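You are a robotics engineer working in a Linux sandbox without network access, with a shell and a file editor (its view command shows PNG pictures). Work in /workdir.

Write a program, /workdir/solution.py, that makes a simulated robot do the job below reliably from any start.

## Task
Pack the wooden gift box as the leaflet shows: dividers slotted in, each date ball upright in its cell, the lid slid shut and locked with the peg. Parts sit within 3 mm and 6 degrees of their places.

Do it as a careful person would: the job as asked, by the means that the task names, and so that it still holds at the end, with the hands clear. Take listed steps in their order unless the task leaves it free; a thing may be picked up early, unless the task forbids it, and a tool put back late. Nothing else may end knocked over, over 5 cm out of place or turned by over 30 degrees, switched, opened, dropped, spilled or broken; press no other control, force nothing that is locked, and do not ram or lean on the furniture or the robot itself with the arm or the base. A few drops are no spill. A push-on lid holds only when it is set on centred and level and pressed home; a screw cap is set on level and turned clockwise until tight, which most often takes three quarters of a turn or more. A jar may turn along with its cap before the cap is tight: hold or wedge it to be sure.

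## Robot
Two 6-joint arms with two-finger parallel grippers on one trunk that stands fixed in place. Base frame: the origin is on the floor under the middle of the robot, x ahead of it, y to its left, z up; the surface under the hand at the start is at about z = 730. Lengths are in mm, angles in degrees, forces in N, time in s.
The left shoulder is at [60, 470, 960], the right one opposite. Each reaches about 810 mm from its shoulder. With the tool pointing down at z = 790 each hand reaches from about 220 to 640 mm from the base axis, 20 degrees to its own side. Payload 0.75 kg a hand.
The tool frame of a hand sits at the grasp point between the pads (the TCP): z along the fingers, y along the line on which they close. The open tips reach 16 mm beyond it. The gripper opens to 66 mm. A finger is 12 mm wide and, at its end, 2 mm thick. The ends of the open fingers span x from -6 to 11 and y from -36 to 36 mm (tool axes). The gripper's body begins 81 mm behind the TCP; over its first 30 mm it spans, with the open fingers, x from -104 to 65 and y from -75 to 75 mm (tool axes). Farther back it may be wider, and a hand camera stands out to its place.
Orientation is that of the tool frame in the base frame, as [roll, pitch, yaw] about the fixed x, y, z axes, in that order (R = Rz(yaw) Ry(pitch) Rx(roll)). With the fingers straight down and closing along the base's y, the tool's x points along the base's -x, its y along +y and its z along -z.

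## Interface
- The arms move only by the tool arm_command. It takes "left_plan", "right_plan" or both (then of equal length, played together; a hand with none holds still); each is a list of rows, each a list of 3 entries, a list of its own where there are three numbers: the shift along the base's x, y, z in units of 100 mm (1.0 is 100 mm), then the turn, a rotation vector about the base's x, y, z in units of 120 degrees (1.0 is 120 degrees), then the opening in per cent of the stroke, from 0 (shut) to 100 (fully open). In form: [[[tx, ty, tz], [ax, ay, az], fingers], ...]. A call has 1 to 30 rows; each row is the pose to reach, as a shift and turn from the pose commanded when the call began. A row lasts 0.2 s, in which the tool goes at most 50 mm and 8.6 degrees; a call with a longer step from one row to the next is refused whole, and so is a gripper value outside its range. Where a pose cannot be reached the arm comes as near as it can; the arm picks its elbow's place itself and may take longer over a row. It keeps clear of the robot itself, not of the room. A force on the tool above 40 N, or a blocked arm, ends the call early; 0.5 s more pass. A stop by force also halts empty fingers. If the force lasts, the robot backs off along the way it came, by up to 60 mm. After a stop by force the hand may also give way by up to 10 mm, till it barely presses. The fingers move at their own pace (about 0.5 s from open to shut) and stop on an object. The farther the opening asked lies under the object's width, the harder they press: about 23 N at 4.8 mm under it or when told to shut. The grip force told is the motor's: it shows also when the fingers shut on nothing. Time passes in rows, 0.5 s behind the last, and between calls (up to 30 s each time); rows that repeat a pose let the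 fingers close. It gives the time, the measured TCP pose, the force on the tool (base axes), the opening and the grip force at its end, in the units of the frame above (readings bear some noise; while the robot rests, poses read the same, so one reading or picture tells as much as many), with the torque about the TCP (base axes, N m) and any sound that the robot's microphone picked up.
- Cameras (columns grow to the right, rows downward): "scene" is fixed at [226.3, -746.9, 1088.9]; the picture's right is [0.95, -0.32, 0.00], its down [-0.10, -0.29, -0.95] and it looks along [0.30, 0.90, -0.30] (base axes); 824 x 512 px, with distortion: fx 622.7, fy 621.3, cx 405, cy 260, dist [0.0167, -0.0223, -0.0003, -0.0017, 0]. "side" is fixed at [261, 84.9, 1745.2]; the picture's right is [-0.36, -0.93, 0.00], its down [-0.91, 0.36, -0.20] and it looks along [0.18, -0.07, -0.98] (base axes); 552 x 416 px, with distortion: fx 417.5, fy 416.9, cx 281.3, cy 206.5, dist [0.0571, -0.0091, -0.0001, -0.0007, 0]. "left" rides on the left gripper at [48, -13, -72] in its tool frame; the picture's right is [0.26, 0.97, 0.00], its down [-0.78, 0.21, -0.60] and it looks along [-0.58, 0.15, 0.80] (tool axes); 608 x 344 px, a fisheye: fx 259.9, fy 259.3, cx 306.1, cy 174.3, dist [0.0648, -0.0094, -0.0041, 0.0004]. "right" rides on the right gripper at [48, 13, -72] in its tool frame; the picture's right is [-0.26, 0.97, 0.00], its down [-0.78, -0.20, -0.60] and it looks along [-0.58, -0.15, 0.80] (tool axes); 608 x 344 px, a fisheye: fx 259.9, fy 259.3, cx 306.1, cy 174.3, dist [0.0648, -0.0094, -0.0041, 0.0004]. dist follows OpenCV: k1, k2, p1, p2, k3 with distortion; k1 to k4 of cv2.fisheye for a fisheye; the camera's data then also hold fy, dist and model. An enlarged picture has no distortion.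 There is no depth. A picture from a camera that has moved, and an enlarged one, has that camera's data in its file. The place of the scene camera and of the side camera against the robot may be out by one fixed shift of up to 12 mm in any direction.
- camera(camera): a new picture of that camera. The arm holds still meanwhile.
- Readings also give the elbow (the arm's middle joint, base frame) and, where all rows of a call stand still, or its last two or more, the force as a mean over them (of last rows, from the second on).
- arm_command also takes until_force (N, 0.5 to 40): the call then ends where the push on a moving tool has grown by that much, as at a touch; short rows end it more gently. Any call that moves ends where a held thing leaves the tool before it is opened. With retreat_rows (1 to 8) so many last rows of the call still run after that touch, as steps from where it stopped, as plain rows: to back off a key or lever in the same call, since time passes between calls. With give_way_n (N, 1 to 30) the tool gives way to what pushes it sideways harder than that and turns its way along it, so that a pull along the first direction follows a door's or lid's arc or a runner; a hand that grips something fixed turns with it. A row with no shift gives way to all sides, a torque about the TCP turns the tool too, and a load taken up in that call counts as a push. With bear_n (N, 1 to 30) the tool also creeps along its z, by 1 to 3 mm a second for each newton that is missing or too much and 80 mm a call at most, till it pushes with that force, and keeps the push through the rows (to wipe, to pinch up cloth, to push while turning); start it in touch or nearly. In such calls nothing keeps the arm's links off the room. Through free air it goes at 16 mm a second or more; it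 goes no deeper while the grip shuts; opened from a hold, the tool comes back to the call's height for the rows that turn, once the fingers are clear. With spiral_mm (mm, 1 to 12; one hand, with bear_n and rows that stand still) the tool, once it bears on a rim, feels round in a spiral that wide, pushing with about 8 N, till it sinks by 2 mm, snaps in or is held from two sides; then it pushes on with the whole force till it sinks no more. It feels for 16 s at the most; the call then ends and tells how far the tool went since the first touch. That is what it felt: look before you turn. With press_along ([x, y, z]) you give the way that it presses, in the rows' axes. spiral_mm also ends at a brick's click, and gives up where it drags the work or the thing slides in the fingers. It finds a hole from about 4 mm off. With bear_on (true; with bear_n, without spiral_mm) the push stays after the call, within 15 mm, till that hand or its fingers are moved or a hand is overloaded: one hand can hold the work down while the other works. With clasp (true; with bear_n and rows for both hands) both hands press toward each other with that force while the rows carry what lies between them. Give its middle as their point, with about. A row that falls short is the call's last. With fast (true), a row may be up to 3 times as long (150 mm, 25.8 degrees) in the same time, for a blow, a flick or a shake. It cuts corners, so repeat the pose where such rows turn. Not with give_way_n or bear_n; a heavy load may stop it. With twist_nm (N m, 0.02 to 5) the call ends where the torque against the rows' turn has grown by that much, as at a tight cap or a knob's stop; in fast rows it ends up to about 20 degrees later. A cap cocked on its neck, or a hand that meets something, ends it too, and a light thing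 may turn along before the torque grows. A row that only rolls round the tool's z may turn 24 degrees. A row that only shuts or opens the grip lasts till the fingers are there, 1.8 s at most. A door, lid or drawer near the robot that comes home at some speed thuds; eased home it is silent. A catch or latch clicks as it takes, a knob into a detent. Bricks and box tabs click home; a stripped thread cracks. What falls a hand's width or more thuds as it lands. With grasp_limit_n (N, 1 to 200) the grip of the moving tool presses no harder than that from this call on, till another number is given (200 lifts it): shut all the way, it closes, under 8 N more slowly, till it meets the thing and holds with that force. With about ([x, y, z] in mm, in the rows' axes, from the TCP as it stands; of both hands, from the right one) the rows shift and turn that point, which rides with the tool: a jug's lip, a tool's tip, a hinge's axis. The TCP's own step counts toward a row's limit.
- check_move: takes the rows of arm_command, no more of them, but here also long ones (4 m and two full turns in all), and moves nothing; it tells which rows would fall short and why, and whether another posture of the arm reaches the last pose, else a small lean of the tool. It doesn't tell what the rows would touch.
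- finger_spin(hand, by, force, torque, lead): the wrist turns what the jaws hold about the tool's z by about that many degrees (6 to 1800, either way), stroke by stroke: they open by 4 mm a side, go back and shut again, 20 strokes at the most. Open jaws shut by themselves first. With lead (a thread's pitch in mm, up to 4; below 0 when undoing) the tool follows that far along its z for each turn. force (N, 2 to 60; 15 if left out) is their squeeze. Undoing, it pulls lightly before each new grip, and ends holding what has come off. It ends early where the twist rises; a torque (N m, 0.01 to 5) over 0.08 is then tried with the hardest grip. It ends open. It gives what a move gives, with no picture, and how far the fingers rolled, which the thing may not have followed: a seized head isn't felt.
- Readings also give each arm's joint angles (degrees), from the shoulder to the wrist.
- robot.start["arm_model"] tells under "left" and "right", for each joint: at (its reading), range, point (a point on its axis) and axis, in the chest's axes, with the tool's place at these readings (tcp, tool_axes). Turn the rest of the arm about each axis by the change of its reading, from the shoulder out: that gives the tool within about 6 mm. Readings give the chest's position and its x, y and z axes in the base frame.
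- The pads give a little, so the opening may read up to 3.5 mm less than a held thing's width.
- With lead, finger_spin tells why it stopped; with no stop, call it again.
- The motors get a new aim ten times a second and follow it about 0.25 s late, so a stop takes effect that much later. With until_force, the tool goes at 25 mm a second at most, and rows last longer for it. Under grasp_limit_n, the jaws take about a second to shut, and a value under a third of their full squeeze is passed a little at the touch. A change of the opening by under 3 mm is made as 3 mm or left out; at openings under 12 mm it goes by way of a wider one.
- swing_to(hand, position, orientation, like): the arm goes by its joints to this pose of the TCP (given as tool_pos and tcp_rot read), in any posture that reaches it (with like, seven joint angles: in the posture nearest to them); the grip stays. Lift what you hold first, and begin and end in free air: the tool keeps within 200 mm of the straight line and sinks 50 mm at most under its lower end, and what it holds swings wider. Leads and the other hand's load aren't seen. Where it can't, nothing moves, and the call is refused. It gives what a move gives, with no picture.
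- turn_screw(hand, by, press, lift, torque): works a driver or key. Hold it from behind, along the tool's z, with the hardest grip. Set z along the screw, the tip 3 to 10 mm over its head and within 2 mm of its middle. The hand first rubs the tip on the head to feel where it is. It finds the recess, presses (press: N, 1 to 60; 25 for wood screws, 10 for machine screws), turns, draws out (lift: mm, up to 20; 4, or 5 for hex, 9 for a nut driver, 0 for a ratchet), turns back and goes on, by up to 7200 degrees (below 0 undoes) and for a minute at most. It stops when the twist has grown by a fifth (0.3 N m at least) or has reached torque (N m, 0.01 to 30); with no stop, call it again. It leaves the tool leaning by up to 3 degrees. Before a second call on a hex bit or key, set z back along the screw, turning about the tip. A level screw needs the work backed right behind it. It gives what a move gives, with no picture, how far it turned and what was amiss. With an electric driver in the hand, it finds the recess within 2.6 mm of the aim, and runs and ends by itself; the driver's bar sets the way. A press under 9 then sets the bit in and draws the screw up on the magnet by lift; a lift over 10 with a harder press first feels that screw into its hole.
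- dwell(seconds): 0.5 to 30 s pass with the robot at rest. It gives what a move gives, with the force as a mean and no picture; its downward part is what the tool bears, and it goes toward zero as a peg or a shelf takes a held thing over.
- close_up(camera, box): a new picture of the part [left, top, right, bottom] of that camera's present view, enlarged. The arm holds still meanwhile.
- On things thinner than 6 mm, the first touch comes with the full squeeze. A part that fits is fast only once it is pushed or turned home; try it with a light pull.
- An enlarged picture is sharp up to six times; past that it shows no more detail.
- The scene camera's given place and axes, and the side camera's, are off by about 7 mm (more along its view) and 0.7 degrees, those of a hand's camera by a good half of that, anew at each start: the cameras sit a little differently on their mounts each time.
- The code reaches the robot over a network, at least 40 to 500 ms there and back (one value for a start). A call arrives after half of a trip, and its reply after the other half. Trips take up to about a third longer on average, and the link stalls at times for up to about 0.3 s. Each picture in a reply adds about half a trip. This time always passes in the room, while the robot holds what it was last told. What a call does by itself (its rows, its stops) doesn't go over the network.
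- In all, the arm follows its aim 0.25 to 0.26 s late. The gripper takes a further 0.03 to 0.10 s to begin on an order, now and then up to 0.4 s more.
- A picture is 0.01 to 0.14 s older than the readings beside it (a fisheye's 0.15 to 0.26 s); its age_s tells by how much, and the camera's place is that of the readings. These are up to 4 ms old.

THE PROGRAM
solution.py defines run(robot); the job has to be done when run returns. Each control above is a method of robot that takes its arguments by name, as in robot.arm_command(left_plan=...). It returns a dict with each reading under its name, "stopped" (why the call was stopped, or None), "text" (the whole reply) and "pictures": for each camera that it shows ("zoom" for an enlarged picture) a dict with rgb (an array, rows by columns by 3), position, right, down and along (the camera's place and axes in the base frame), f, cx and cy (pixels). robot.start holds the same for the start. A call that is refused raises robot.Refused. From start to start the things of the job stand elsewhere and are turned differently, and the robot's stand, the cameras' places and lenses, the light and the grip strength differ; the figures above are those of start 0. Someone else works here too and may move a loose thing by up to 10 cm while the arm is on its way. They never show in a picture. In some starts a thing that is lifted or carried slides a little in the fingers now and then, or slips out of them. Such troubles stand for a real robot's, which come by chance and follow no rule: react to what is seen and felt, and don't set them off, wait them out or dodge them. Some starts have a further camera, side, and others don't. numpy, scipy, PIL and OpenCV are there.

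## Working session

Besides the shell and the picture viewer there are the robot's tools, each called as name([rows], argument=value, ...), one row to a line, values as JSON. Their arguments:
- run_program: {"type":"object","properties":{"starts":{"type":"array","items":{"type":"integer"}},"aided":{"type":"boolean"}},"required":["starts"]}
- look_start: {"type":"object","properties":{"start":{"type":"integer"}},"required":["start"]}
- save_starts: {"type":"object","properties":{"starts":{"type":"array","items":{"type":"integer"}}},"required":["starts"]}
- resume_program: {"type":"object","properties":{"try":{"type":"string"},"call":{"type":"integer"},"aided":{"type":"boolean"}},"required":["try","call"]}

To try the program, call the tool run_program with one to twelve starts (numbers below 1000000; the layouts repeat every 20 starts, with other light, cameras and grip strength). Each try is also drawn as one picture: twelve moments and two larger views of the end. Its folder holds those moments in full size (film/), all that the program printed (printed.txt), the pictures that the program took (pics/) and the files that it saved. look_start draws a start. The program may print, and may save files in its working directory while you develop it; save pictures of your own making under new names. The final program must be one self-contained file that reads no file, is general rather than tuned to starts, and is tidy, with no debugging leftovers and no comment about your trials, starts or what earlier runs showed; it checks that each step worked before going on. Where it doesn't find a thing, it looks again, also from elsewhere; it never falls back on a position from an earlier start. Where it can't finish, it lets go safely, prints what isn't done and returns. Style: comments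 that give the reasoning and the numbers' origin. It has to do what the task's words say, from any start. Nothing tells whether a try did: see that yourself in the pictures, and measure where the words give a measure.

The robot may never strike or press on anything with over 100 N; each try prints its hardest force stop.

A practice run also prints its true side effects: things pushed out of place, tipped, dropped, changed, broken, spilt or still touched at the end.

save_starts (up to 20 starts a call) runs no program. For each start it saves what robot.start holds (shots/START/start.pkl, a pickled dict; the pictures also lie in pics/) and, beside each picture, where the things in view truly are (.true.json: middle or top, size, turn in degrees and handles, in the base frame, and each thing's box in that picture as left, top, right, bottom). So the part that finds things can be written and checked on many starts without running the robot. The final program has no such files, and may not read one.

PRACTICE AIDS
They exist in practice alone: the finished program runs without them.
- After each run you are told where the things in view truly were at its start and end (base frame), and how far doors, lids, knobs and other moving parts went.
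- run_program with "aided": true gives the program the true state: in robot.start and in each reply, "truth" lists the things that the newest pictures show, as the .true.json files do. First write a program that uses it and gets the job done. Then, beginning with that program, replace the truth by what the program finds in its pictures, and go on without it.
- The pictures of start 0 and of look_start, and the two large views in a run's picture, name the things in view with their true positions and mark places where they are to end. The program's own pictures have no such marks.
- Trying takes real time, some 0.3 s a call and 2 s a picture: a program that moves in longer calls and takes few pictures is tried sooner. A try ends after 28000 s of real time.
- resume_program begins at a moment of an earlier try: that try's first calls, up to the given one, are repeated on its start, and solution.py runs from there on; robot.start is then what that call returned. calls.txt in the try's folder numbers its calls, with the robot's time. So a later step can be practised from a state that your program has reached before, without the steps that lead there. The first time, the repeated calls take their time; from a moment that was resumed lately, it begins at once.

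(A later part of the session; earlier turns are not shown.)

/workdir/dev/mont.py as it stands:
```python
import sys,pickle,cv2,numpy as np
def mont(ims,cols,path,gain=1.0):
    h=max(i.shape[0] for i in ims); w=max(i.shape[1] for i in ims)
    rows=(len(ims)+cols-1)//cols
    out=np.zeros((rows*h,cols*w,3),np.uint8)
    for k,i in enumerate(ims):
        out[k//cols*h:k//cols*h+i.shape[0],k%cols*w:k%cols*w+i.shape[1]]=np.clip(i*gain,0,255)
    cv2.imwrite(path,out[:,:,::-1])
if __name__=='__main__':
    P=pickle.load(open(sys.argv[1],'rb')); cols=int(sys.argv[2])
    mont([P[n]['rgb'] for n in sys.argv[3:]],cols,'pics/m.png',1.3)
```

View /workdir/pics/m1.png

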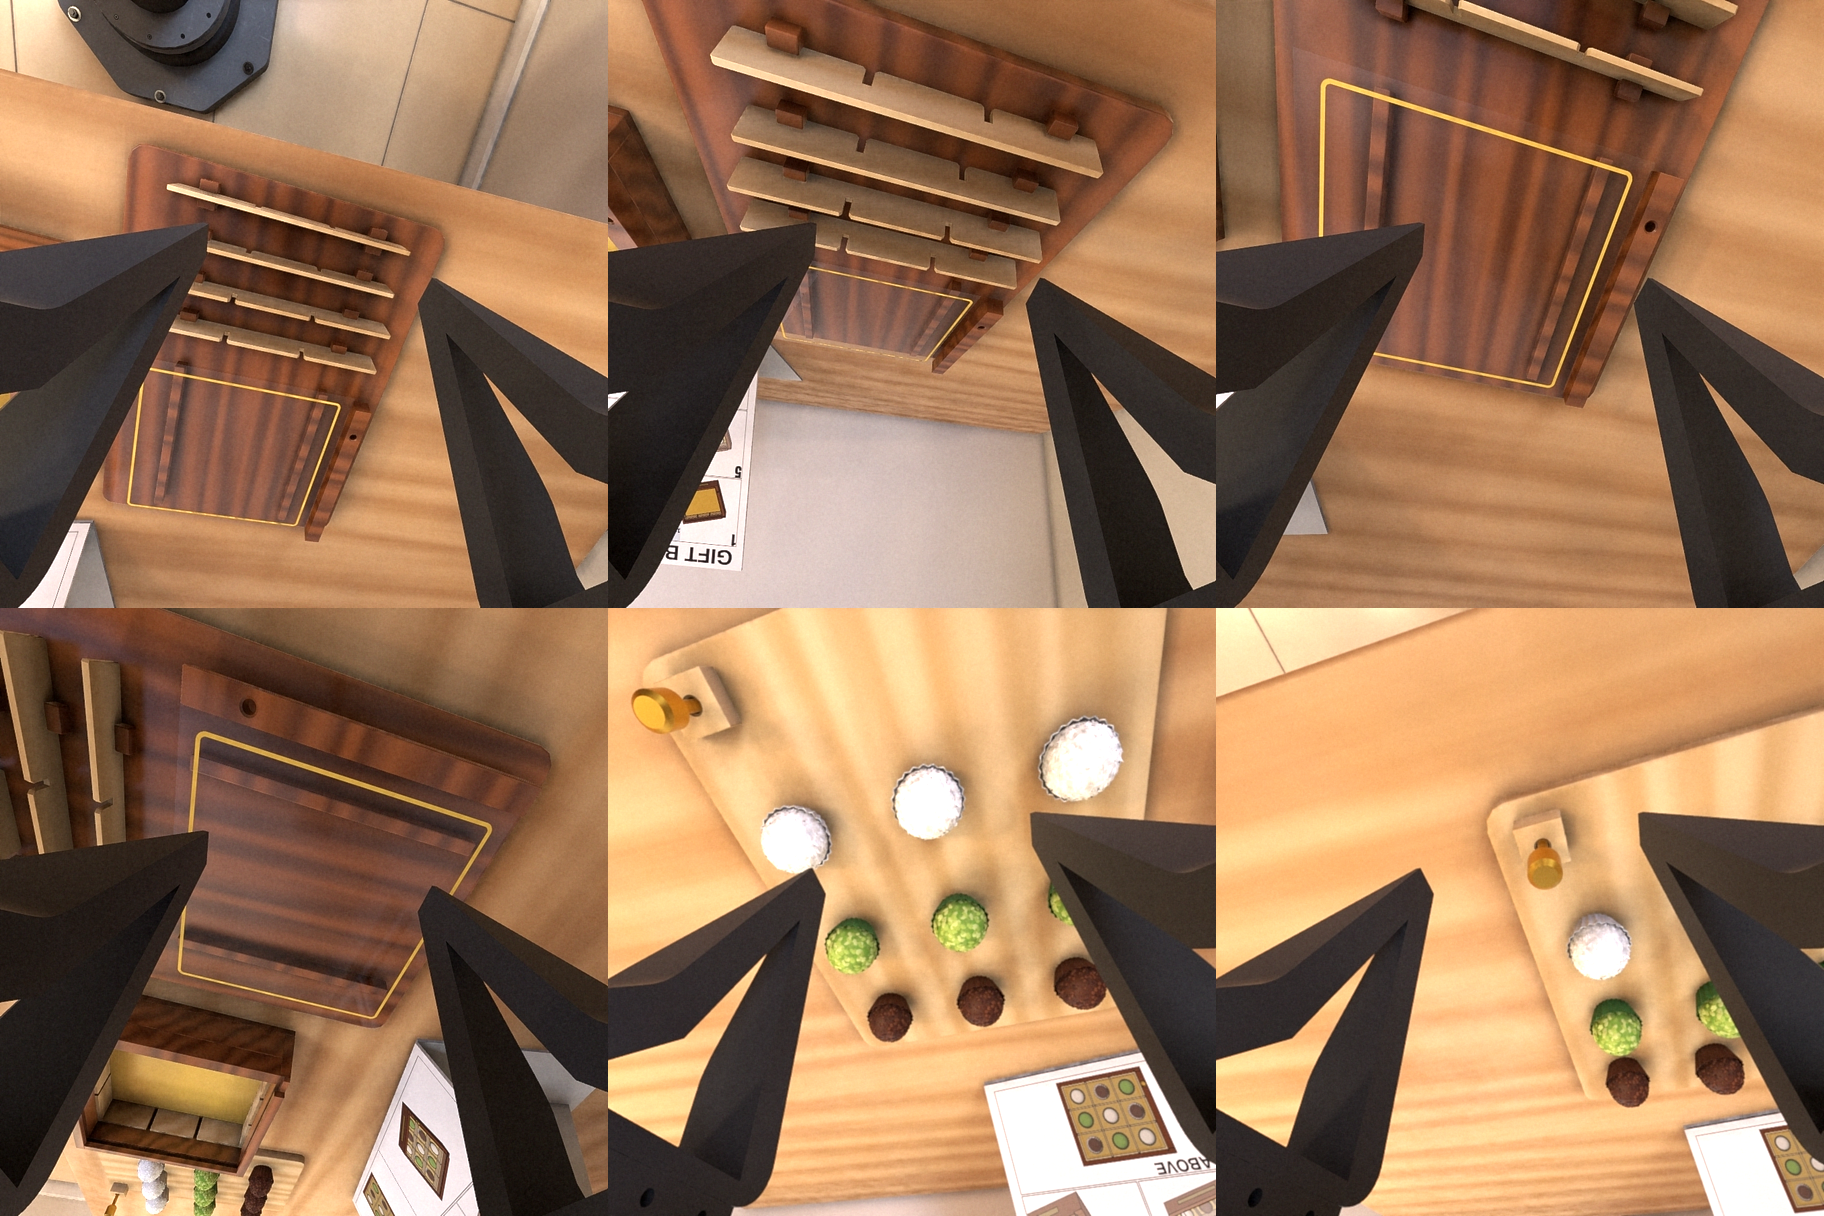

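View /workdir/pics/m.png

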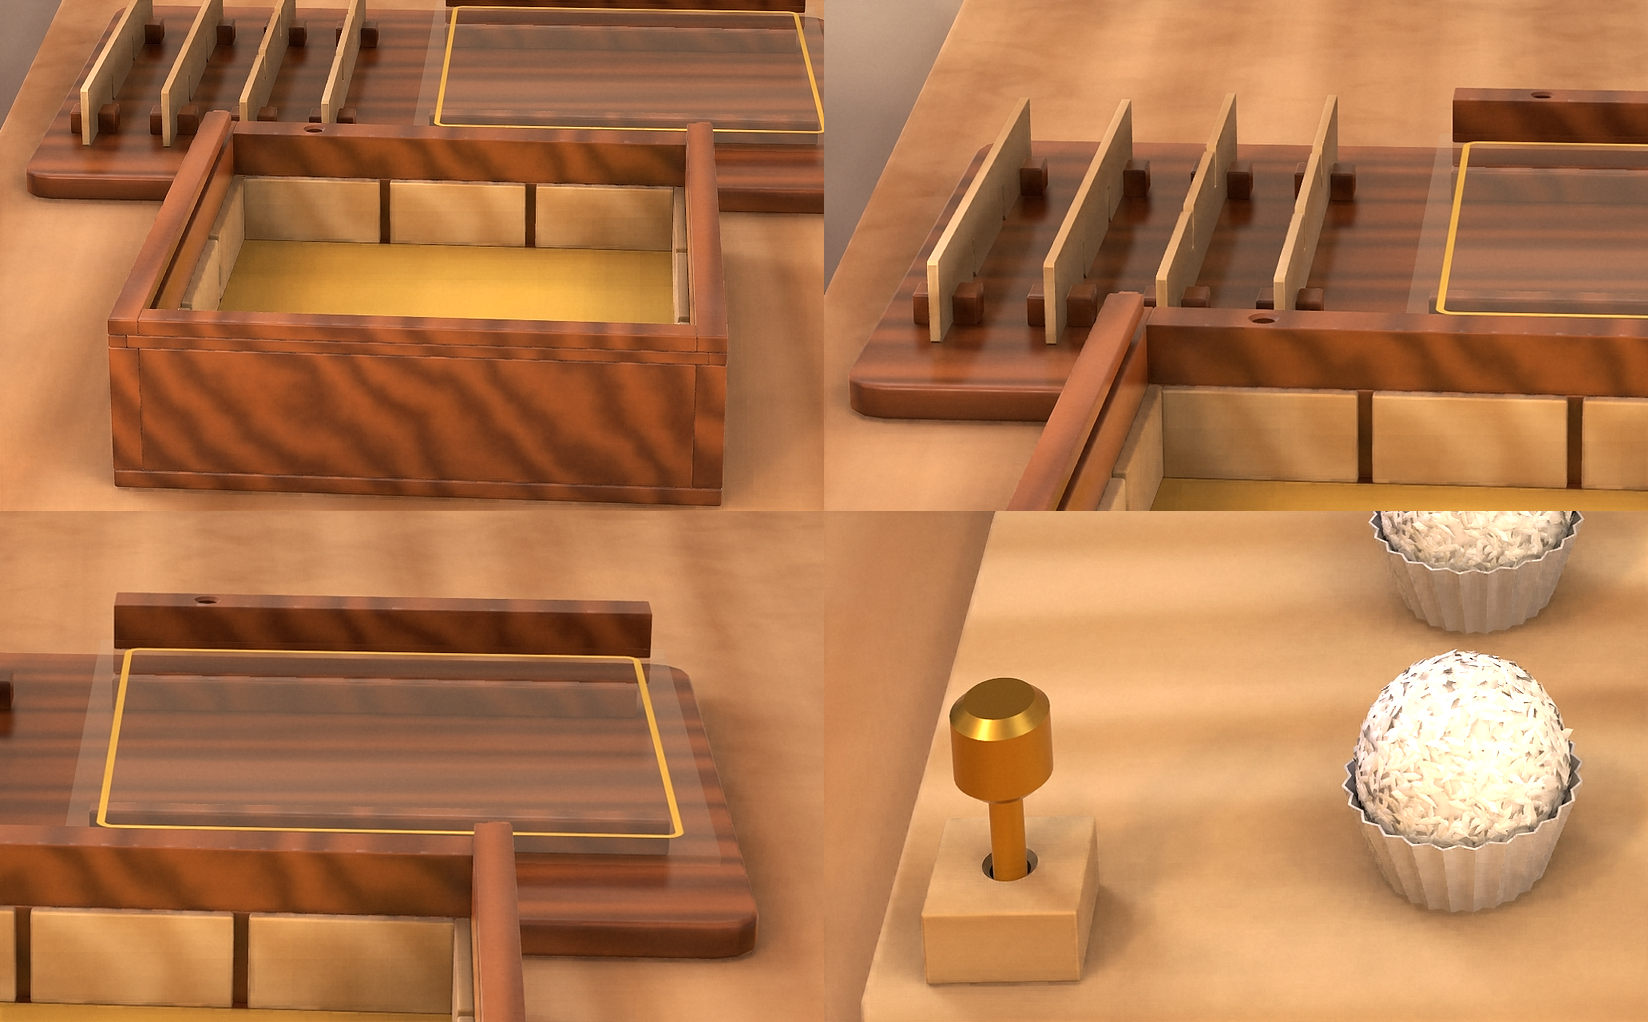

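```bash
cd /workdir; cat > dev/vis0.py <<'EOF'
import numpy as np, cv2, pickle
from scipy.spatial.transform import Rotation as Rot
from scipy.optimize import least_squares
np.set_printoptions(precision=2,suppress=True,linewidth=200)
def pose(p=(0,0,0),R=None):
    T=np.eye(4); T[:3,3]=p
    if R is not None: T[:3,:3]=R
    return T
def Rz(a): return Rot.from_euler('z',a,degrees=True).as_matrix()
def tw(x): return pose(x[:3],Rot.from_rotvec(x[3:6],degrees=True).as_matrix())
def app(T,P): return P@T[:3,:3].T+T[:3,3]
inv=np.linalg.inv
class View:
    def __init__(s,p):
        s.p=p; s.rgb=p['rgb']; s.T=pose(p['position'],Rot.from_matrix(np.array([p['right'],p['down'],p['along']]).T).as_matrix())
        s.f=np.array([p['f'],p.get('fy',p['f'])]); s.c=np.array([p['cx'],p['cy']]); s.model=p.get('model'); s.h,s.w=s.rgb.shape[:2]
        s.log=np.log(cv2.GaussianBlur(s.rgb.astype(np.float32),(0,0),0.7)+8)
        g=cv2.GaussianBlur(s.rgb.astype(np.float32),(0,0),1.5)
        dark=((g[...,0]<1.25*g[...,2]+4)&(g.max(2)<90)).astype(np.uint8)
        dark=cv2.morphologyEx(dark,cv2.MORPH_OPEN,np.ones((7,7),np.uint8))
        s.mask=cv2.dilate(dark,np.ones((13,13),np.uint8))
    def proj(s,X):
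        if s.model=='fisheye':
            r=np.hypot(X[...,0],X[...,1]); th=np.arctan2(r,X[...,2]); k=s.p['dist']; t2=th*th
            return X[...,:2]*(th*(1+t2*(k[0]+t2*(k[1]+t2*(k[2]+t2*k[3]))))/np.maximum(r,1e-9))[...,None]*s.f+s.c
        u=X[...,:2]/np.maximum(X[...,2:],1e-3)
        if s.model=='radial':
            k=s.p['dist']; r2=(u*u).sum(-1); x,y=u[...,0],u[...,1]; g=1+r2*(k[0]+r2*k[1])
            u=np.stack([x*g+2*k[2]*x*y+k[3]*(r2+2*x*x),y*g+k[2]*(r2+2*y*y)+2*k[3]*x*y],-1)
        return u*s.f+s.c
def visible(P,eye,boxes,eps=0.4):
    d=eye-P; d=d/np.linalg.norm(d,axis=1)[:,None]; d=np.where(np.abs(d)<1e-9,1e-9,d)
    lo=boxes[None,:,0]+eps; hi=boxes[None,:,1]-eps
    a=(lo-P[:,None])/d[:,None]; b=(hi-P[:,None])/d[:,None]
    t0=np.minimum(a,b).max(2); t1=np.maximum(a,b).min(2)
    return ~((t1>np.maximum(t0,0))).any(1)
def draw(v,T,segs,boxes,scale=1,gain=1.3,crop=None):
    im=np.clip(v.rgb*gain,0,255).astype(np.uint8)
    x0,y0=(0,0)
    if crop: x0,y0,x1,y1=crop; im=im[y0:y1,x0:x1]
    im=cv2.resize(im,None,fx=scale,fy=scale,interpolation=cv2.INTER_CUBIC)
    eye=inv(T)[:3,3]
    for a,b,*_ in segs:
        a=np.array(a,float);b=np.array(b,float); n=int(np.linalg.norm(b-a)/1.5)+2
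        P=a+(b-a)*np.linspace(0,1,n)[:,None]
        ok=visible(P,eye,boxes)&(app(T,P)[:,2]>5)
        for u in (v.proj(app(T,P[ok]))-[x0,y0]+.5)*scale-.5:
            if 0<=u[0]<im.shape[1]-1 and 0<=u[1]<im.shape[0]-1: im[int(round(u[1])),int(round(u[0]))]=(0,255,255)
    return im
EOF
cat > dev/boxfit.py <<'EOF'
import sys; sys.path.insert(0,'dev')
from vis0 import *
from mont import mont
D0=dict(ix=82,iy=91,ox=91,oyr=100,oyl=105,zf=5,zl=29,tl=4,zw=46,zg=50,zt=55,sx=27,sy=30,sw=2,lipy=91,gx=86,hx=-52,hy=98)
def model(d):
    globals().update(d)
    S=[]
    def seg(a,b): S.append((a,b))
    lx,ly=ix-tl,iy-tl
    for s in(-1,1):
        for a,b in((-lx,-sx-sw),(-sx+sw,sx-sw),(sx+sw,lx)):
            seg((a,s*ly,zf),(b,s*ly,zf)); seg((a,s*iy,zl),(b,s*iy,zl))
        for a,b in((-ly,-sy-sw),(-sy+sw,sy-sw),(sy+sw,ly)):
            seg((s*lx,a,zf),(s*lx,b,zf)); seg((s*ix,a,zl),(s*ix,b,zl))
        for t in(-1,1):
            for e in(-sw,sw):
                seg((t*sx+e,s*ly,zf),(t*sx+e,s*ly,zl)); seg((s*lx,t*sy+e,zf),(s*lx,t*sy+e,zl))
        seg((s*ox,-oyr,zt),(s*ox,lipy,zt)); seg((s*ix,-iy,zt),(s*ix,lipy,zt))
        seg((s*ox,-oyr,0),(s*ox,oyl,0)); seg((s*ox,-oyr,0),(s*ox,-oyr,zt)); seg((s*ox,oyl,0),(s*ox,oyl,zg))
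        seg((s*ix,-iy,zw),(s*ix,iy,zw)); seg((s*ix,-iy,zg),(s*ix,lipy,zg))
        seg((s*ix,lipy,zt),(s*ox,lipy,zt)); seg((s*gx,lipy,zg),(s*gx,oyl,zg)); seg((s*ox,lipy,zg),(s*ox,oyl,zg))
    seg((-ox,-oyr,zt),(ox,-oyr,zt)); seg((-ix,-iy,zt),(ix,-iy,zt)); seg((-ox,-oyr,0),(ox,-oyr,0)); seg((-ox,oyl,0),(ox,oyl,0))
    seg((-gx,oyl,zw),(gx,oyl,zw)); seg((-ix,iy,zw),(ix,iy,zw))
    for k in range(8):
        a,b=k*np.pi/4,(k+1)*np.pi/4
        seg((hx+4.2*np.cos(a),hy+4.2*np.sin(a),zw),(hx+4.2*np.cos(b),hy+4.2*np.sin(b),zw))
    B=[((-ox,-oyr,0),(ox,oyl,zf)),((-ox,-oyr,0),(ox,-iy,zt)),((-ox,iy,0),(ox,oyl,zw))]
    for s in(-1,1):
        B+=[((s*ix,-oyr,0),(s*ox,lipy,zt)),((s*gx,-oyr,0),(s*ox,oyl,zg)),((s*lx,-iy,0),(s*ix,iy,zl)),((-ix,s*ly,0),(ix,s*iy,zl))]
    B=np.sort(np.array(B,float),axis=1)
    return np.array(S,float),B
if __name__=='__main__':
    P=pickle.load(open('runs/004_start9/pics.pkl','rb'))
    S,B=model(D0)
    W=pose((474,68,730),Rz(-4))@pose((0,-2.5,0))
    ims=[]
    for n in ['boxA_z0','boxB_z0','boxC_z0','boxG_z0','scene_box','boxD_z0']:
        v=View(P[n]); ims.append(draw(v,inv(v.T)@W,S,B))
    mont(ims,3,'pics/m.png')
EOF
python3 dev/boxfit.py
```

```text
(no output)
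```

View /workdir/pics/m.png

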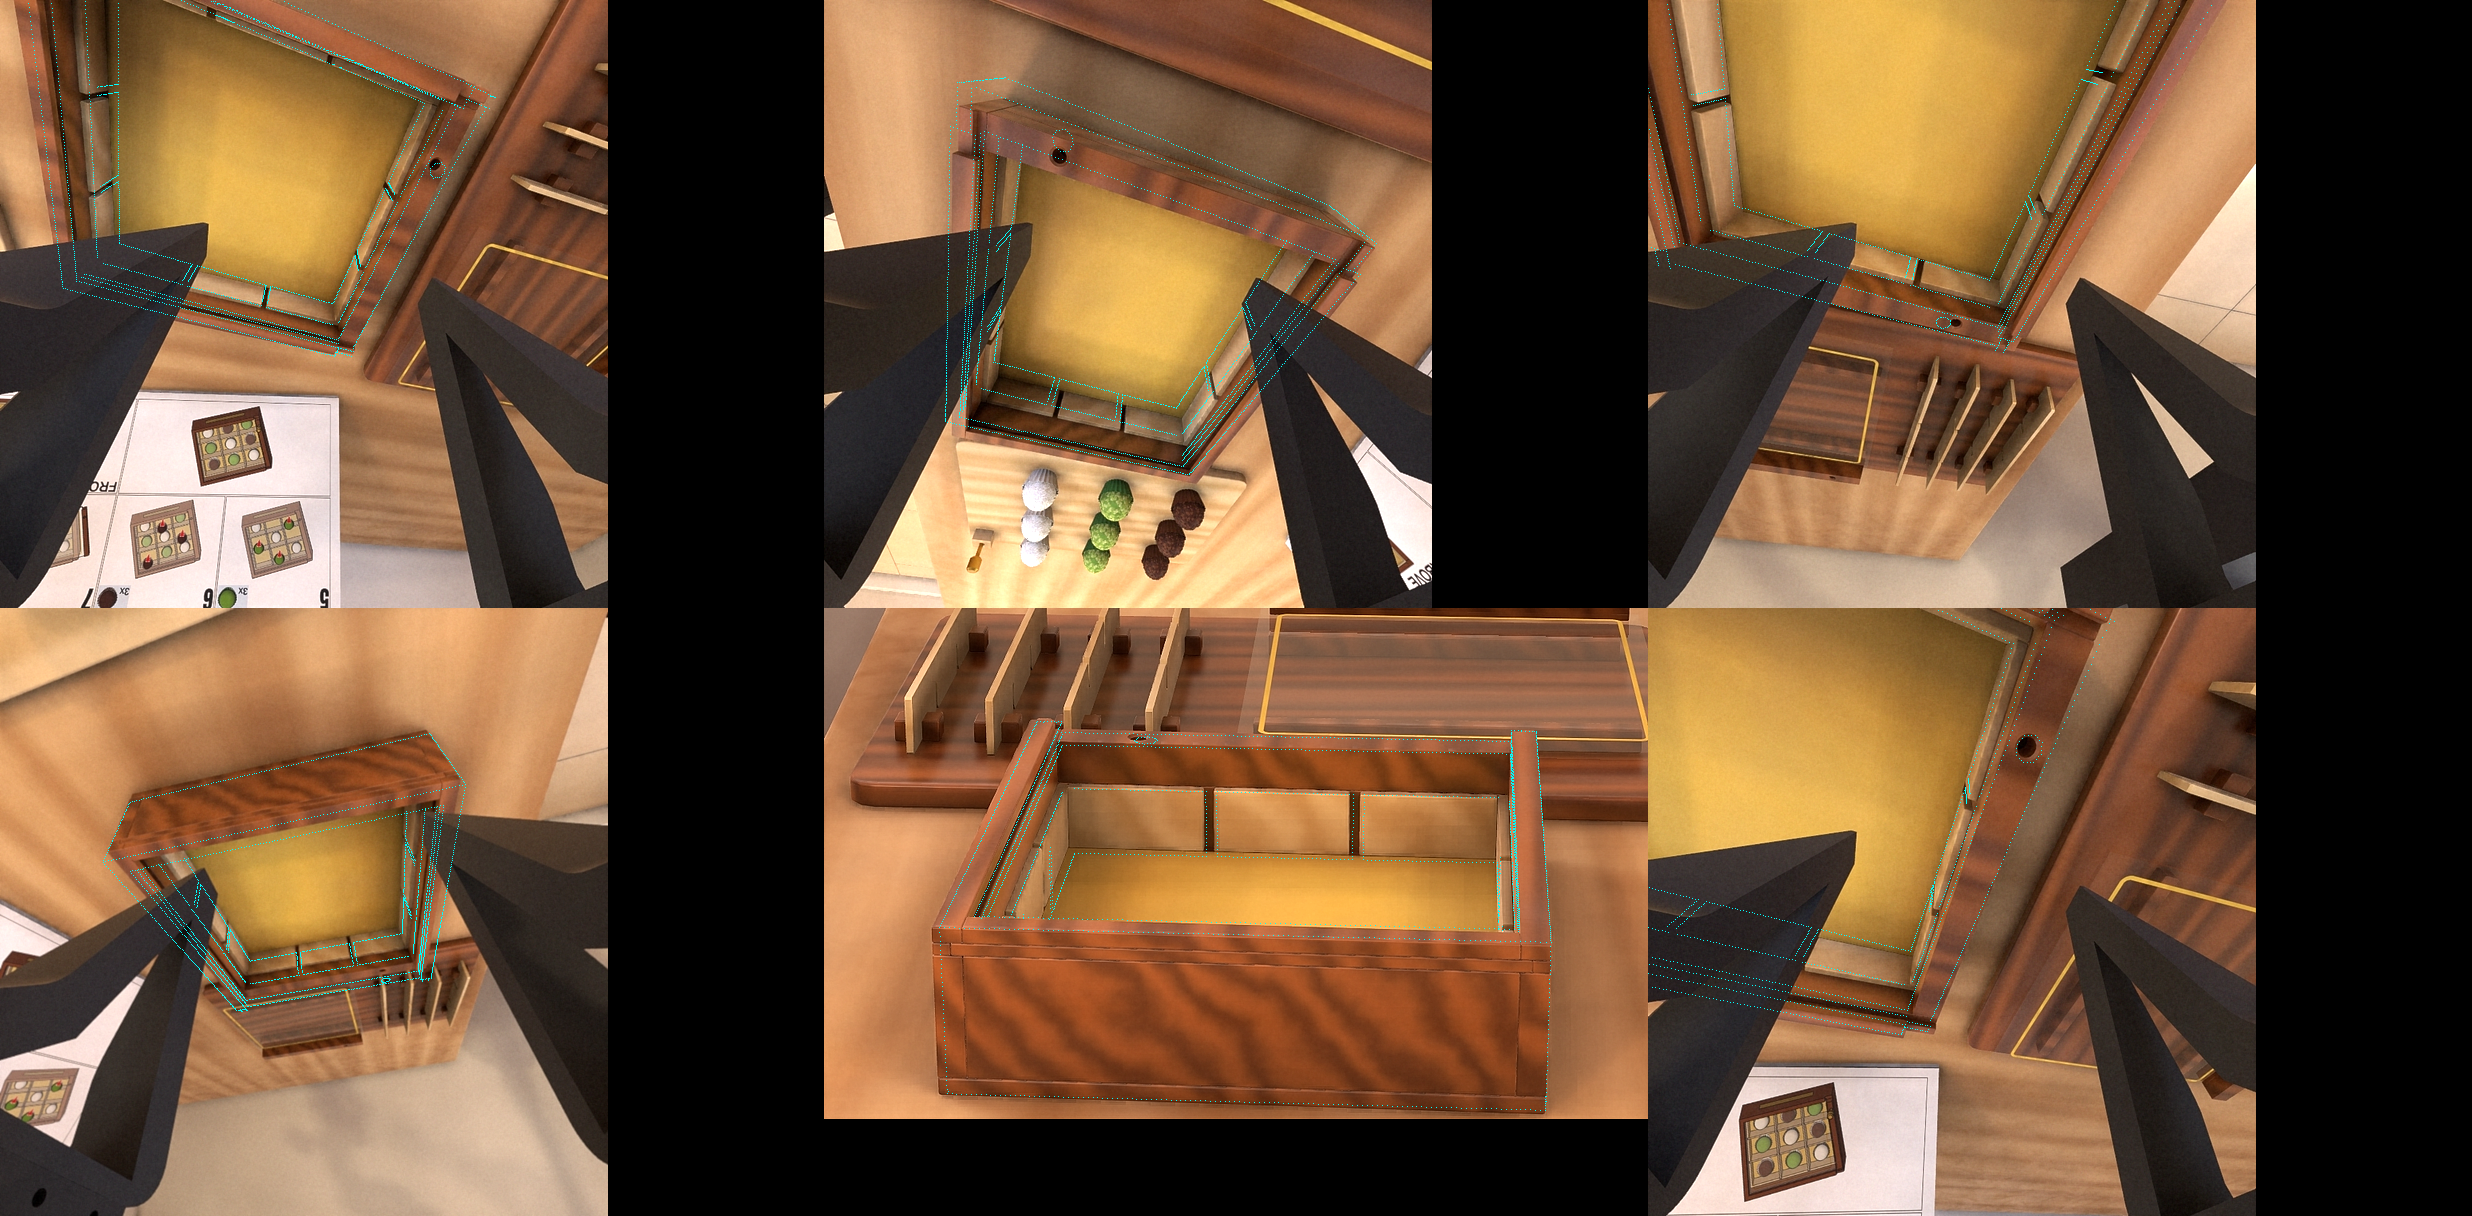

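```bash
mkdir -p /workdir/src; cd /workdir; cat > src/a_base.py <<'EOF'
import itertools

import cv2
import numpy as np
from scipy.ndimage import gaussian_filter1d
from scipy.optimize import least_squares
from scipy.spatial.transform import Rotation

inv = np.linalg.inv
norm = np.linalg.norm


# ---------------------------------------------------------------- poses (4 x 4, mm and degrees)

def shift(x=0.0, y=0.0, z=0.0):
    pose = np.eye(4)
    pose[:3, 3] = x, y, z
    return pose


def turn(x=0.0, y=0.0, z=0.0):
    """The pose that turns by the rotation vector (x, y, z)."""
    pose = np.eye(4)
    pose[:3, :3] = cv2.Rodrigues(np.radians([x, y, z]))[0]
    return pose


def step_pose(six):
    return shift(*six[:3]) @ turn(*six[3:])


def rotvec(pose):
    return Rotation.from_matrix(pose[:3, :3]).as_rotvec(degrees=True)


def gap(goal, now):
    """Shift and turn, in the axes of the frame that both are given in, that take now to goal."""
    return np.r_[goal[:3, 3] - now[:3, 3], rotvec(goal @ now.T)] if False else np.r_[
        goal[:3, 3] - now[:3, 3], rotvec(goal[:3, :3] @ now[:3, :3].T)]


def moved(pose, six):
    """The inverse of gap: pose shifted, and turned about its own origin, in its parent's axes."""
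    new = turn(*six[3:]) @ pose
    new[:3, 3] = pose[:3, 3] + six[:3]
    return new


def put(pose, points):
    return np.asarray(points, float) @ pose[:3, :3].T + pose[:3, 3]


def heading(pose):
    return np.degrees(np.arctan2(pose[1, 0], pose[0, 0]))


def lean(pose):
    return np.degrees(np.arccos(np.clip(pose[2, 2], -1, 1)))


def unit(vectors):
    return vectors / np.maximum(norm(vectors, axis=-1, keepdims=True), 1e-9)
EOF
python3 - <<'EOF'
s=open('/workdir/src/a_base.py').read()
s=s.replace('''np.r_[goal[:3, 3] - now[:3, 3], rotvec(goal @ now.T)] if False else np.r_[
        goal[:3, 3] - now[:3, 3], rotvec(goal[:3, :3] @ now[:3, :3].T)]''','np.r_[goal[:3, 3] - now[:3, 3], rotvec(goal[:3, :3] @ now[:3, :3].T)]')
open('/workdir/src/a_base.py','w').write(s)
EOF
cat > src/b_view.py <<'EOF'


# ---------------------------------------------------------------- pictures

class View:
    """A picture with its lens. pose is the camera's place as the robot reads it."""

    def __init__(self, picture):
        self.rgb = picture["rgb"]
        self.height, self.width = self.rgb.shape[:2]
        self.focal = np.array([picture["f"], picture.get("fy", picture["f"])])
        self.centre = np.array([picture["cx"], picture["cy"]])
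        self.fisheye = picture.get("model") == "fisheye"
        self.dist = np.asarray(picture.get("dist", np.zeros(5)), float)
        self.pose = shift(*picture["position"])
        axes = np.array([picture["right"], picture["down"], picture["along"]]).T
        self.pose[:3, :3] = Rotation.from_matrix(axes).as_matrix()
        # In log colour the step across an edge is the same under any exposure or colour cast.
        smooth = cv2.GaussianBlur(self.rgb.astype(np.float32), (0, 0), 0.6)
        self.log = np.log(smooth + 8)
        # All wood is reddish; the robot and the fisheye's corners are broad, dark and grey.
        smooth = cv2.GaussianBlur(smooth, (0, 0), 1.2)
        grey = (smooth[..., 0] < 1.25 * smooth[..., 2] + 4) & (smooth.max(2) < 90)
        grey = cv2.morphologyEx(grey.astype(np.uint8), cv2.MORPH_OPEN, np.ones((7, 7), np.uint8))
        self.blind = cv2.dilate(grey, np.ones((7, 7), np.uint8))

    def pixels(self, points):
        """Where points, given in the camera's frame, fall in the picture."""
        k = self.dist
        if self.fisheye:
            radius = np.maximum(np.hypot(points[..., 0], points[..., 1]), 1e-9)
            angle = np.arctan2(radius, points[..., 2])
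            a2 = np.minimum(angle, 1.5) ** 2
            bent = angle * (1 + a2 * (k[0] + a2 * (k[1] + a2 * (k[2] + a2 * k[3]))))
            return points[..., :2] * (bent / radius)[..., None] * self.focal + self.centre
        x, y = np.moveaxis(points[..., :2] / np.maximum(points[..., 2:], 1e-3), -1, 0)
        r2 = np.minimum(x * x + y * y, 2.0)
        gain = 1 + r2 * (k[0] + r2 * k[1])
        flat = np.stack([x * gain + 2 * k[2] * x * y + k[3] * (r2 + 2 * x * x),
                         y * gain + 2 * k[3] * x * y + k[2] * (r2 + 2 * y * y)], -1)
        return flat * self.focal + self.centre

    def rays(self, pixels):
        """Unit rays in the camera's frame through the pixels."""
        pixels = np.asarray(pixels, float)
        flat = (pixels - self.centre) / self.focal
        for _ in range(8):
            if self.fisheye:
                angle = norm(flat, axis=-1, keepdims=True)
                rays = np.concatenate([flat * np.sinc(angle / np.pi), np.cos(angle)], -1)
            else:
                rays = unit(np.concatenate([flat, np.ones_like(flat[..., :1])], -1))
            flat = flat + (pixels - self.pixels(rays)) / self.focal
        return rays

    def sample(self, image, pixels):
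        """Bilinear look-up at an (n, m, 2) array of pixels."""
        return cv2.remap(image, pixels.astype(np.float32), None, cv2.INTER_LINEAR,
                         borderMode=cv2.BORDER_REPLICATE)

    def usable(self, pixels):
        """Which pixels lie in the picture and not on the robot."""
        col, row = np.moveaxis(np.rint(np.clip(pixels, -9, 1e4)).astype(int), -1, 0)
        inside = (col > 1) & (row > 1) & (col < self.width - 2) & (row < self.height - 2)
        return inside & (self.blind[row * inside, col * inside] == 0)


# Rough colours of the materials; only their ratios count. ANY stands for a look that isn't known.
WALNUT, BIRCH, FELT, TABLE, GOLD, ANY = range(6)
COLOURS = np.log(np.array([(92, 48, 32), (150, 114, 74), (160, 122, 45), (165, 112, 72),
                           (190, 145, 55), (1, 1, 1)]) + 8.0)
# Shading moves all three channels alike by about 0.2; grain and tint move each by about 0.06.
SCATTER = inv(0.2 ** 2 * np.ones((3, 3)) + 0.06 ** 2 * np.eye(3))


class Shape:
    """A thing as blocks (x range, y range, z range, material) in its own frame, before a ground."""

    def __init__(self, blocks, ground=TABLE, spacing=3.0):
        spans = np.sort(np.array([block[:3] for block in blocks], float), axis=2)
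        self.low, self.high = spans[..., 0], spans[..., 1]
        self.material = np.array([block[3] for block in blocks] + [ground])
        points, along = [], []
        for span, material in zip(spans, self.material):
            for axis in range(3 if material != ANY else 0):
                count = int(np.ceil(np.ptp(span[axis]) / spacing))
                ticks = span[axis, 0] + np.ptp(span[axis]) * (np.arange(count) + 0.5) / count
                ranges = [ticks if other == axis else span[other] for other in range(3)]
                points += list(itertools.product(*ranges))
                along += [np.eye(3)[axis]] * (4 * count)
        self.points, self.along = np.array(points), np.array(along)

    def cast(self, eye, rays):
        """The material that each ray from eye meets first, and how far off."""
        rays = np.where(np.abs(rays) < 1e-9, 1e-9, rays).astype(np.float32)
        enter, leave = 0.0, np.inf
        for axis in range(3):
            a = (self.low[:, axis] - eye[axis]).astype(np.float32) / rays[:, axis, None]
            b = (self.high[:, axis] - eye[axis]).astype(np.float32) / rays[:, axis, None]
            enter, leave = np.maximum(enter, np.minimum(a, b)), np.minimum(leave, np.maximum(a, b))
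        reach = np.c_[np.where(enter < leave, enter, np.inf), np.full(len(rays), 1e5)]
        return self.material[reach.argmin(1)], reach.min(1)

    def edges(self, view, pose, covers=()):
        """Points of the edges that part two materials in the view; pose is in the camera's frame.

        Gives the points, their pixels, the normals there and the colour step along each normal.
        covers holds (shape, pose) of other things that may stand in front.
        """
        keep = view.usable(view.pixels(put(pose, self.points)))
        points, along = self.points[keep], self.along[keep]
        eye = inv(pose)[:3, 3]
        rays, reach = unit(points - eye), norm(points - eye, axis=1)
        across = unit(np.cross(rays, along))
        sides = [self.cast(eye, unit(rays + across * k / view.focal[0]))
                 for k in (0.3, -0.3, 1.5, -1.5)]
        (plus, plus_reach), (minus, minus_reach) = sides[:2]
        keep = (plus != minus) & (plus == sides[2][0]) & (minus == sides[3][0])
        keep &= (plus != ANY) & (minus != ANY) & (np.minimum(plus_reach, minus_reach) > reach - 2)
        keep &= np.abs((rays * along).sum(1)) < 0.97
        for shape, place in covers:
            link = inv(place) @ pose
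            keep &= shape.cast(inv(place)[:3, 3], rays @ link[:3, :3].T)[1] > reach
        points, along, across = points[keep], along[keep], across[keep]
        pixels = view.pixels(put(pose, points))
        normals = unit(view.pixels(put(pose, points + 0.1 * along)) - pixels)[:, ::-1] * (1, -1)
        aside = view.pixels(put(pose, points + 0.1 * across)) - pixels
        normals *= np.sign((normals * aside).sum(1))[:, None]
        return points, pixels, normals, COLOURS[plus[keep]] - COLOURS[minus[keep]]


def edge_profiles(view, pixels, normals, steps, reach):
    """How well the colour step at each half pixel along each normal matches the expected one."""
    ticks = np.arange(-2 * reach - 2, 2 * reach + 3) / 2
    lines = pixels[:, None] + normals[:, None] * ticks[:, None]
    tangents = (normals[:, ::-1] * (1, -1))[:, None]
    colour = sum(view.sample(view.log, lines + k * tangents) for k in (-1.2, 0, 1.2)) / 3
    weights = steps @ SCATTER
    level = np.einsum("nmc,nc->nm", colour, weights / (weights * steps).sum(1, keepdims=True))
    return (level[:, 4:] - level[:, :-4]) * view.usable(lines[:, 2:-2])


def pixel_slopes(view, pose, points, pixels, normals):
    """Pixels that each edge point moves along its normal for a mm or degree of the pose."""
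    return np.array([((view.pixels(put(pose @ step_pose(0.01 * e), points)) - pixels)
                      * normals).sum(1) / 0.01 for e in np.eye(6)]).T


class Fit:
    """A fitted pose; share: the part of the expected edges found; spread: its standard errors."""

    def __init__(self, pose, share=0.0, count=0, spread=np.full(6, np.inf)):
        self.pose, self.share, self.count, self.spread = pose, share, count, spread


def search_pose(view, shape, pose, doubt, covers, rng):
    """Cross-entropy search for the pose that lays the most edges on matching colour steps."""
    points, pixels, normals, steps = shape.edges(view, pose, covers)
    if len(points) < 12:
        return pose
    pick = rng.permutation(len(points))[:400]
    points, pixels, normals, steps = points[pick], pixels[pick], normals[pick], steps[pick]
    slopes = pixel_slopes(view, pose, points, pixels, normals)
    reach = int(np.clip(3 * np.median(norm(slopes * doubt, axis=1)), 5, 70))
    match = np.tanh(2.5 * np.maximum(edge_profiles(view, pixels, normals, steps, reach) - 0.08, 0))
    match[:, [0, -1]] = 0
    mean, root = np.zeros(6), np.diag(doubt)
    for _ in range(14):
        blur = np.clip(0.35 * np.median(norm(slopes @ root, axis=1)), 0.5, 8)
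        soft = gaussian_filter1d(match, 2 * blur, axis=1, mode="constant") * np.sqrt(blur)
        tries = mean + rng.standard_normal((700, 6)) @ root.T
        index = np.clip(np.rint(2 * (tries @ slopes.T + reach)).astype(int), 0, 4 * reach)
        score = soft[np.arange(len(points)), index].mean(1) - 0.002 * ((tries / doubt) ** 2).sum(1)
        best = tries[np.argsort(-score)[:45]]
        spread = 0.75 * np.cov(best.T) + 0.25 * root @ root.T
        mean, root = best.mean(0), np.linalg.cholesky(spread + 1e-12 * np.eye(6))
    return pose @ step_pose(mean)


def edge_offsets(view, pixels, normals, steps, reach):
    """Sub-pixel offset of the matching step near each edge point, and whether there is one."""
    match = edge_profiles(view, pixels, normals, steps, reach)
    ticks = np.arange(-2 * reach, 2 * reach + 1) / 2
    peak = (match * np.exp(-(ticks / reach) ** 2))[:, 1:-1].argmax(1) + 1
    rows = np.arange(len(match))
    for _ in range(2):
        peak = np.clip(peak + np.sign(match[rows, peak + 1] - match[rows, peak]).clip(0)
                       - np.sign(match[rows, peak - 1] - match[rows, peak]).clip(0),
                       1, len(ticks) - 2).astype(int)
    left, top, right = (match[rows, peak + k] for k in (-1, 0, 1))
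    fine = 0.25 * (left - right) / np.minimum(left - 2 * top + right, -1e-6)
    return ticks[peak] + np.clip(fine, -0.5, 0.5), (top > 0.14) & (top >= np.maximum(left, right))


def polish_pose(view, shape, pose, prior, doubt, covers):
    """Robust least squares on the sub-pixel edges, held loosely to the prior pose."""
    for reach in (4, 3, 2):
        points, pixels, normals, steps = shape.edges(view, pose, covers)
        if len(points) < 12:
            return Fit(pose)
        offsets, found = edge_offsets(view, pixels, normals, steps, reach)
        slopes = pixel_slopes(view, pose, points, pixels, normals)
        link = inv(pose) @ prior
        back, six = np.r_[link[:3, 3], rotvec(link)], np.zeros(6)
        for _ in range(6):
            # Neighbouring edge points err alike, so each counts as if it were good to 1 pixel.
            weights = found / (1 + ((offsets - slopes @ six) / (0.25 * reach)) ** 2)
            normal = slopes.T @ (slopes * weights[:, None]) + np.diag(doubt ** -2.0)
            six = np.linalg.solve(normal, slopes.T @ (weights * offsets) + back / doubt ** 2)
        pose = pose @ step_pose(six)
    good = found & (np.abs(offsets - slopes @ six) < 1.0)
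    return Fit(pose, good.mean(), int(good.sum()), np.sqrt(np.diag(inv(normal))))


def fit_shape(view, shape, prior, doubt, covers=(), enough=0.7):
    """The pose of shape in the camera's frame; doubt: the prior's standard errors in its own axes."""
    doubt = np.array(doubt, float)
    best = Fit(prior)
    for seed in range(4):
        rng = np.random.default_rng(seed)
        pose = search_pose(view, shape, prior, doubt, covers, rng)
        pose = search_pose(view, shape, pose, 0.35 * doubt, covers, rng)
        fit = polish_pose(view, shape, pose, prior, doubt, covers)
        if fit.count * fit.share > best.count * best.share:
            best = fit
        if best.share >= enough:
            break
    return best
EOF
cat > dev/lib.py <<'EOF'
import glob,pickle,sys,time,json,os
sys.path.insert(0,'/workdir/dev')
for f in sorted(glob.glob('/workdir/src/[a-y]_*.py')): exec(compile(open(f).read(),f,'exec'))
from mont import mont
np.set_printoptions(precision=2,suppress=True,linewidth=200)
def draw(v,items,scale=1,gain=1.3,crop=None,covers=()):
    im=np.clip(v.rgb*gain,0,255).astype(np.uint8); x0=y0=0
    if crop: x0,y0,x1,y1=crop; im=im[y0:y1,x0:x1]
    im=np.ascontiguousarray(cv2.resize(im,None,fx=scale,fy=scale,interpolation=cv2.INTER_CUBIC))
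    for shape,T in items:
        P,px,n,st=shape.edges(v,T,covers)
        if not len(P): continue
        off,found=edge_offsets(v,px,n,st,2)
        for u,ok in zip((px-[x0,y0]+.5)*scale-.5,found&(abs(off)<1)):
            if 0<=u[0]<im.shape[1]-1 and 0<=u[1]<im.shape[0]-1: im[int(round(u[1])),int(round(u[0]))]=(0,255,255) if ok else (255,0,255)
    return im
EOF
cat > dev/boxfit.py <<'EOF'
from lib import *
D0=dict(ix=82,iy=91,ox=91,oyr=100,oyl=105,zf=5,zl=29,tl=4,zw=46,zg=50,zt=55,sx=27,sy=30,sw=2,lipy=91,gx=86)
def blocks(d):
    globals().update(d); lx,ly=ix-tl,iy-tl
    B=[((-ox,ox),(-oyr,oyl),(0,zf-1),WALNUT),((-lx,lx),(-ly,ly),(zf-1,zf),FELT),((-ox,ox),(-oyr,-iy),(0,zt),WALNUT),((-ox,ox),(iy,oyl),(0,zw),WALNUT)]
    for s in(-1,1):
        B+=[((s*ix,s*ox),(-oyr,lipy),(0,zt),WALNUT),((s*gx,s*ox),(lipy,oyl),(0,zg),WALNUT)]
        for a in((-ix,-sx-sw),(-sx+sw,sx-sw),(sx+sw,ix)): B.append((a,(s*ly,s*iy),(zf,zl),BIRCH))
        for a in((-iy,-sy-sw),(-sy+sw,sy-sw),(sy+sw,iy)): B.append(((s*lx,s*ix),a,(zf,zl),BIRCH))
    return B
if __name__=='__main__':
    P=pickle.load(open('runs/004_start9/pics.pkl','rb'))
    S=Shape(blocks(D0)); W=shift(474,68,730)@turn(z=-4)@shift(0,-2.5,0)
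    fits={}
    for n in P:
        if 'box' not in n: continue
        v=View(P[n]); t=time.time(); f=fit_shape(v,S,inv(v.pose)@W,[8,8,6,2,2,2]); fits[n]=(v,f)
        print(n,'%.2f %d'%(f.share,f.count),gap(v.pose@f.pose,W),f.spread,'%.2fs'%(time.time()-t))
    pickle.dump({n:f.pose for n,(v,f) in fits.items() if f.share>0.4},open('dev/boxposes.pkl','wb'))
    mont([draw(fits[n][0],[(S,fits[n][1].pose)],1.5,crop=(100,0,500,300)) for n in ['boxA_f','boxB_f','boxC_f','boxG_f']],2,'pics/m.png')
EOF
python3 dev/boxfit.py
```

```text
boxA_f 0.92 621 [ 1.22 -2.78  2.67 -1.58  0.29  1.47] [0.1  0.08 0.15 0.2  0.15 0.07] 0.23s
boxA_z0 0.82 558 [ 1.39 -2.56  2.75 -1.72 -0.04  1.44] [0.06 0.05 0.09 0.14 0.08 0.04] 0.15s
boxA_z1 0.78 346 [ 1.24 -2.09  1.76  0.28  0.06  1.43] [0.07 0.08 0.22 0.13 0.15 0.05] 0.16s
boxB_f 0.73 702 [ 3.04 -5.76  3.29 -1.49 -0.02  1.58] [0.07 0.07 0.12 0.07 0.13 0.05] 0.15s
boxB_z0 0.69 634 [ 3.34 -6.02  3.56 -1.6  -0.03  1.66] [0.05 0.04 0.09 0.05 0.09 0.03] 0.57s
boxB_z1 0.65 213 [ 3.71 -6.28  5.28 -2.27  0.32  1.62] [0.07 0.04 0.2  0.06 0.2  0.03] 0.61s
boxC_f 0.82 454 [-2.97 -0.7   2.49 -0.96  0.3   1.46] [0.1  0.1  0.21 0.18 0.15 0.07] 0.14s
boxC_z0 0.73 399 [-3.17 -0.65  2.72 -0.82  0.17  1.39] [0.07 0.06 0.14 0.12 0.11 0.04] 0.14s
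boxC_z1 0.68 225 [-3.48 -0.48  2.09 -1.24  1.64  1.5 ] [0.1  0.08 0.29 0.24 0.11 0.08] 0.57s
boxD_f 0.85 397 [ 4.16 -1.21  3.98 -1.59  0.35  1.46] [0.19 0.06 0.22 0.15 0.18 0.07] 0.15s
boxD_z0 0.82 297 [ 3.76 -0.63  3.82  0.16  0.47  1.74] [0.11 0.05 0.21 0.17 0.27 0.07] 0.14s
boxD_z1 0.94 222 [ 3.33 -0.53  4.51  0.28  0.3   1.78] [0.2  0.03 0.22 0.13 0.14 0.03] 0.11s
boxE_f 0.84 463 [ 4.43  0.37  3.79 -1.68 -0.21  1.78] [0.09 0.07 0.13 0.12 0.07 0.05] 0.16s
boxE_z0 0.85 326 [ 4.35  0.62  4.08 -1.61 -0.32  1.71] [0.08 0.1  0.21 0.17 0.05 0.05] 0.15s
boxE_z1 0.81 166 [ 4.55  1.39  3.1  -0.64 -0.24  2.07] [0.16 0.07 0.93 0.23 0.2  0.08] 0.13s
boxF_f 0.69 543 [ 9.07 -2.91  5.31 -1.23  0.17  1.99] [0.08 0.17 0.14 0.07 0.09 0.08] 0.63s
boxF_z0 0.68 572 [ 9.55 -2.56  5.74 -1.17 -0.02  2.16] [0.06 0.11 0.09 0.05 0.06 0.05] 0.47s
boxF_z1 0.69 322 [ 9.8  -2.04  6.51 -1.22  0.    2.17] [0.05 0.17 0.12 0.05 0.05 0.04] 0.46s
boxG_f 0.78 678 [ 0.77 -0.01 -8.74 -0.41  0.13 -0.64] [0.07 0.11 0.13 0.07 0.11 0.07] 0.11s
boxG_z0 0.82 744 [ 0.71 -0.03 -8.16 -0.4   0.07 -0.65] [0.04 0.07 0.09 0.05 0.07 0.04] 0.10s
boxG_z1 0.80 512 [ 0.66 -0.09 -7.68 -0.48  0.1  -0.6 ] [0.03 0.07 0.08 0.03 0.05 0.03] 0.11s
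scene_box 0.66 492 [-1.45 -9.1   4.89  0.67  0.29  0.11] [0.04 0.24 0.11 0.02 0.02 0.02] 0.61s
```

```bash
cd /workdir; cat > dev/dims.py <<'EOF'
from lib import *
def calibrate(blocks,D,free,views,poses,ground=TABLE,iters=5,fixprior={}):
    D=dict(D)
    for it in range(iters):
        S=Shape(blocks(D),ground,spacing=2.03)
        dP=[]
        for k in free:
            d=dict(D); d[k]+=1e-4; dP.append((Shape(blocks(d),ground,spacing=2.03).points-S.points)/1e-4)
        dP=np.array(dP)
        key={tuple(np.r_[p,a].round(6)):i for i,(p,a) in enumerate(zip(S.points,S.along))}
        rows=[];ys=[]; nv=len(views); nd=len(free)
        for j,(v,T) in enumerate(zip(views,poses)):
            P,px,n,st=S.edges(v,T); off,found=edge_offsets(v,px,n,st,4 if it<2 else 3)
            idx=[next(key[k] for k in (tuple(np.r_[p,a].round(6)) for a in np.eye(3)) if k in key) for p in P]
            J=pixel_slopes(v,T,P,px,n)
            A=np.zeros((len(P),nd+6*nv)); A[:,nd+6*j:nd+6*j+6]=J
            A[:,:nd]=np.einsum('knc,nc->nk',dP[:,idx],J[:,:3])
            rows.append(A[found]); ys.append(off[found])
        A=np.vstack(rows); y=np.concatenate(ys); x=np.zeros(A.shape[1])
        for _ in range(8):
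            w=1/(1+((y-A@x)/0.7)**2); H=A.T@(A*w[:,None])+np.eye(A.shape[1])*0.3; x=np.linalg.solve(H,A.T@(w*y))
        for i,k in enumerate(free): D[k]+=x[i]
        poses=[T@step_pose(x[nd+6*j:nd+6*j+6]) for j,T in enumerate(poses)]
        print(it,'med',np.median(abs(y-A@x)).round(3),len(y))
    sd=np.sqrt(np.diag(inv(H)))
    print({k:'%.2f(%.2f)'%(D[k],sd[i]) for i,k in enumerate(free)})
    return D,poses
if __name__=='__main__':
    import boxfit
    P=pickle.load(open('runs/004_start9/pics.pkl','rb')); T=pickle.load(open('dev/boxposes.pkl','rb'))
    names=[n for n in T if '_f' not in n]
    D,poses=calibrate(boxfit.blocks,boxfit.D0,['ix','iy','oyr','oyl','zf','zl','tl','zw','zg','zt','sx','sy','sw','lipy'],[View(P[n]) for n in names],[T[n] for n in names])
    S=Shape(boxfit.blocks(D),spacing=1.5); g=dict(zip(names,poses))
    mont([draw(View(P['scene_box']),[(S,g['scene_box'])],2,crop=(90,90,560,400)),draw(View(P['boxB_z0']),[(S,g['boxB_z0'])],2,crop=(110,80,580,390))],1,'pics/m.png')
EOF
python3 dev/dims.py
```

```text
0 med 0.193 10849
1 med 0.182 11053
2 med 0.178 10914
3 med 0.176 10896
4 med 0.176 10897
{'ix': '81.69(0.03)', 'iy': '90.83(0.05)', 'oyr': '99.85(0.06)', 'oyl': '105.13(0.06)', 'zf': '5.92(0.06)', 'zl': '29.32(0.06)', 'tl': '3.58(0.03)', 'zw': '45.28(0.07)', 'zg': '49.16(0.13)', 'zt': '54.14(0.05)', 'sx': '26.58(0.03)', 'sy': '29.63(0.04)', 'sw': '1.88(0.02)', 'lipy': '89.14(0.15)'}
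```

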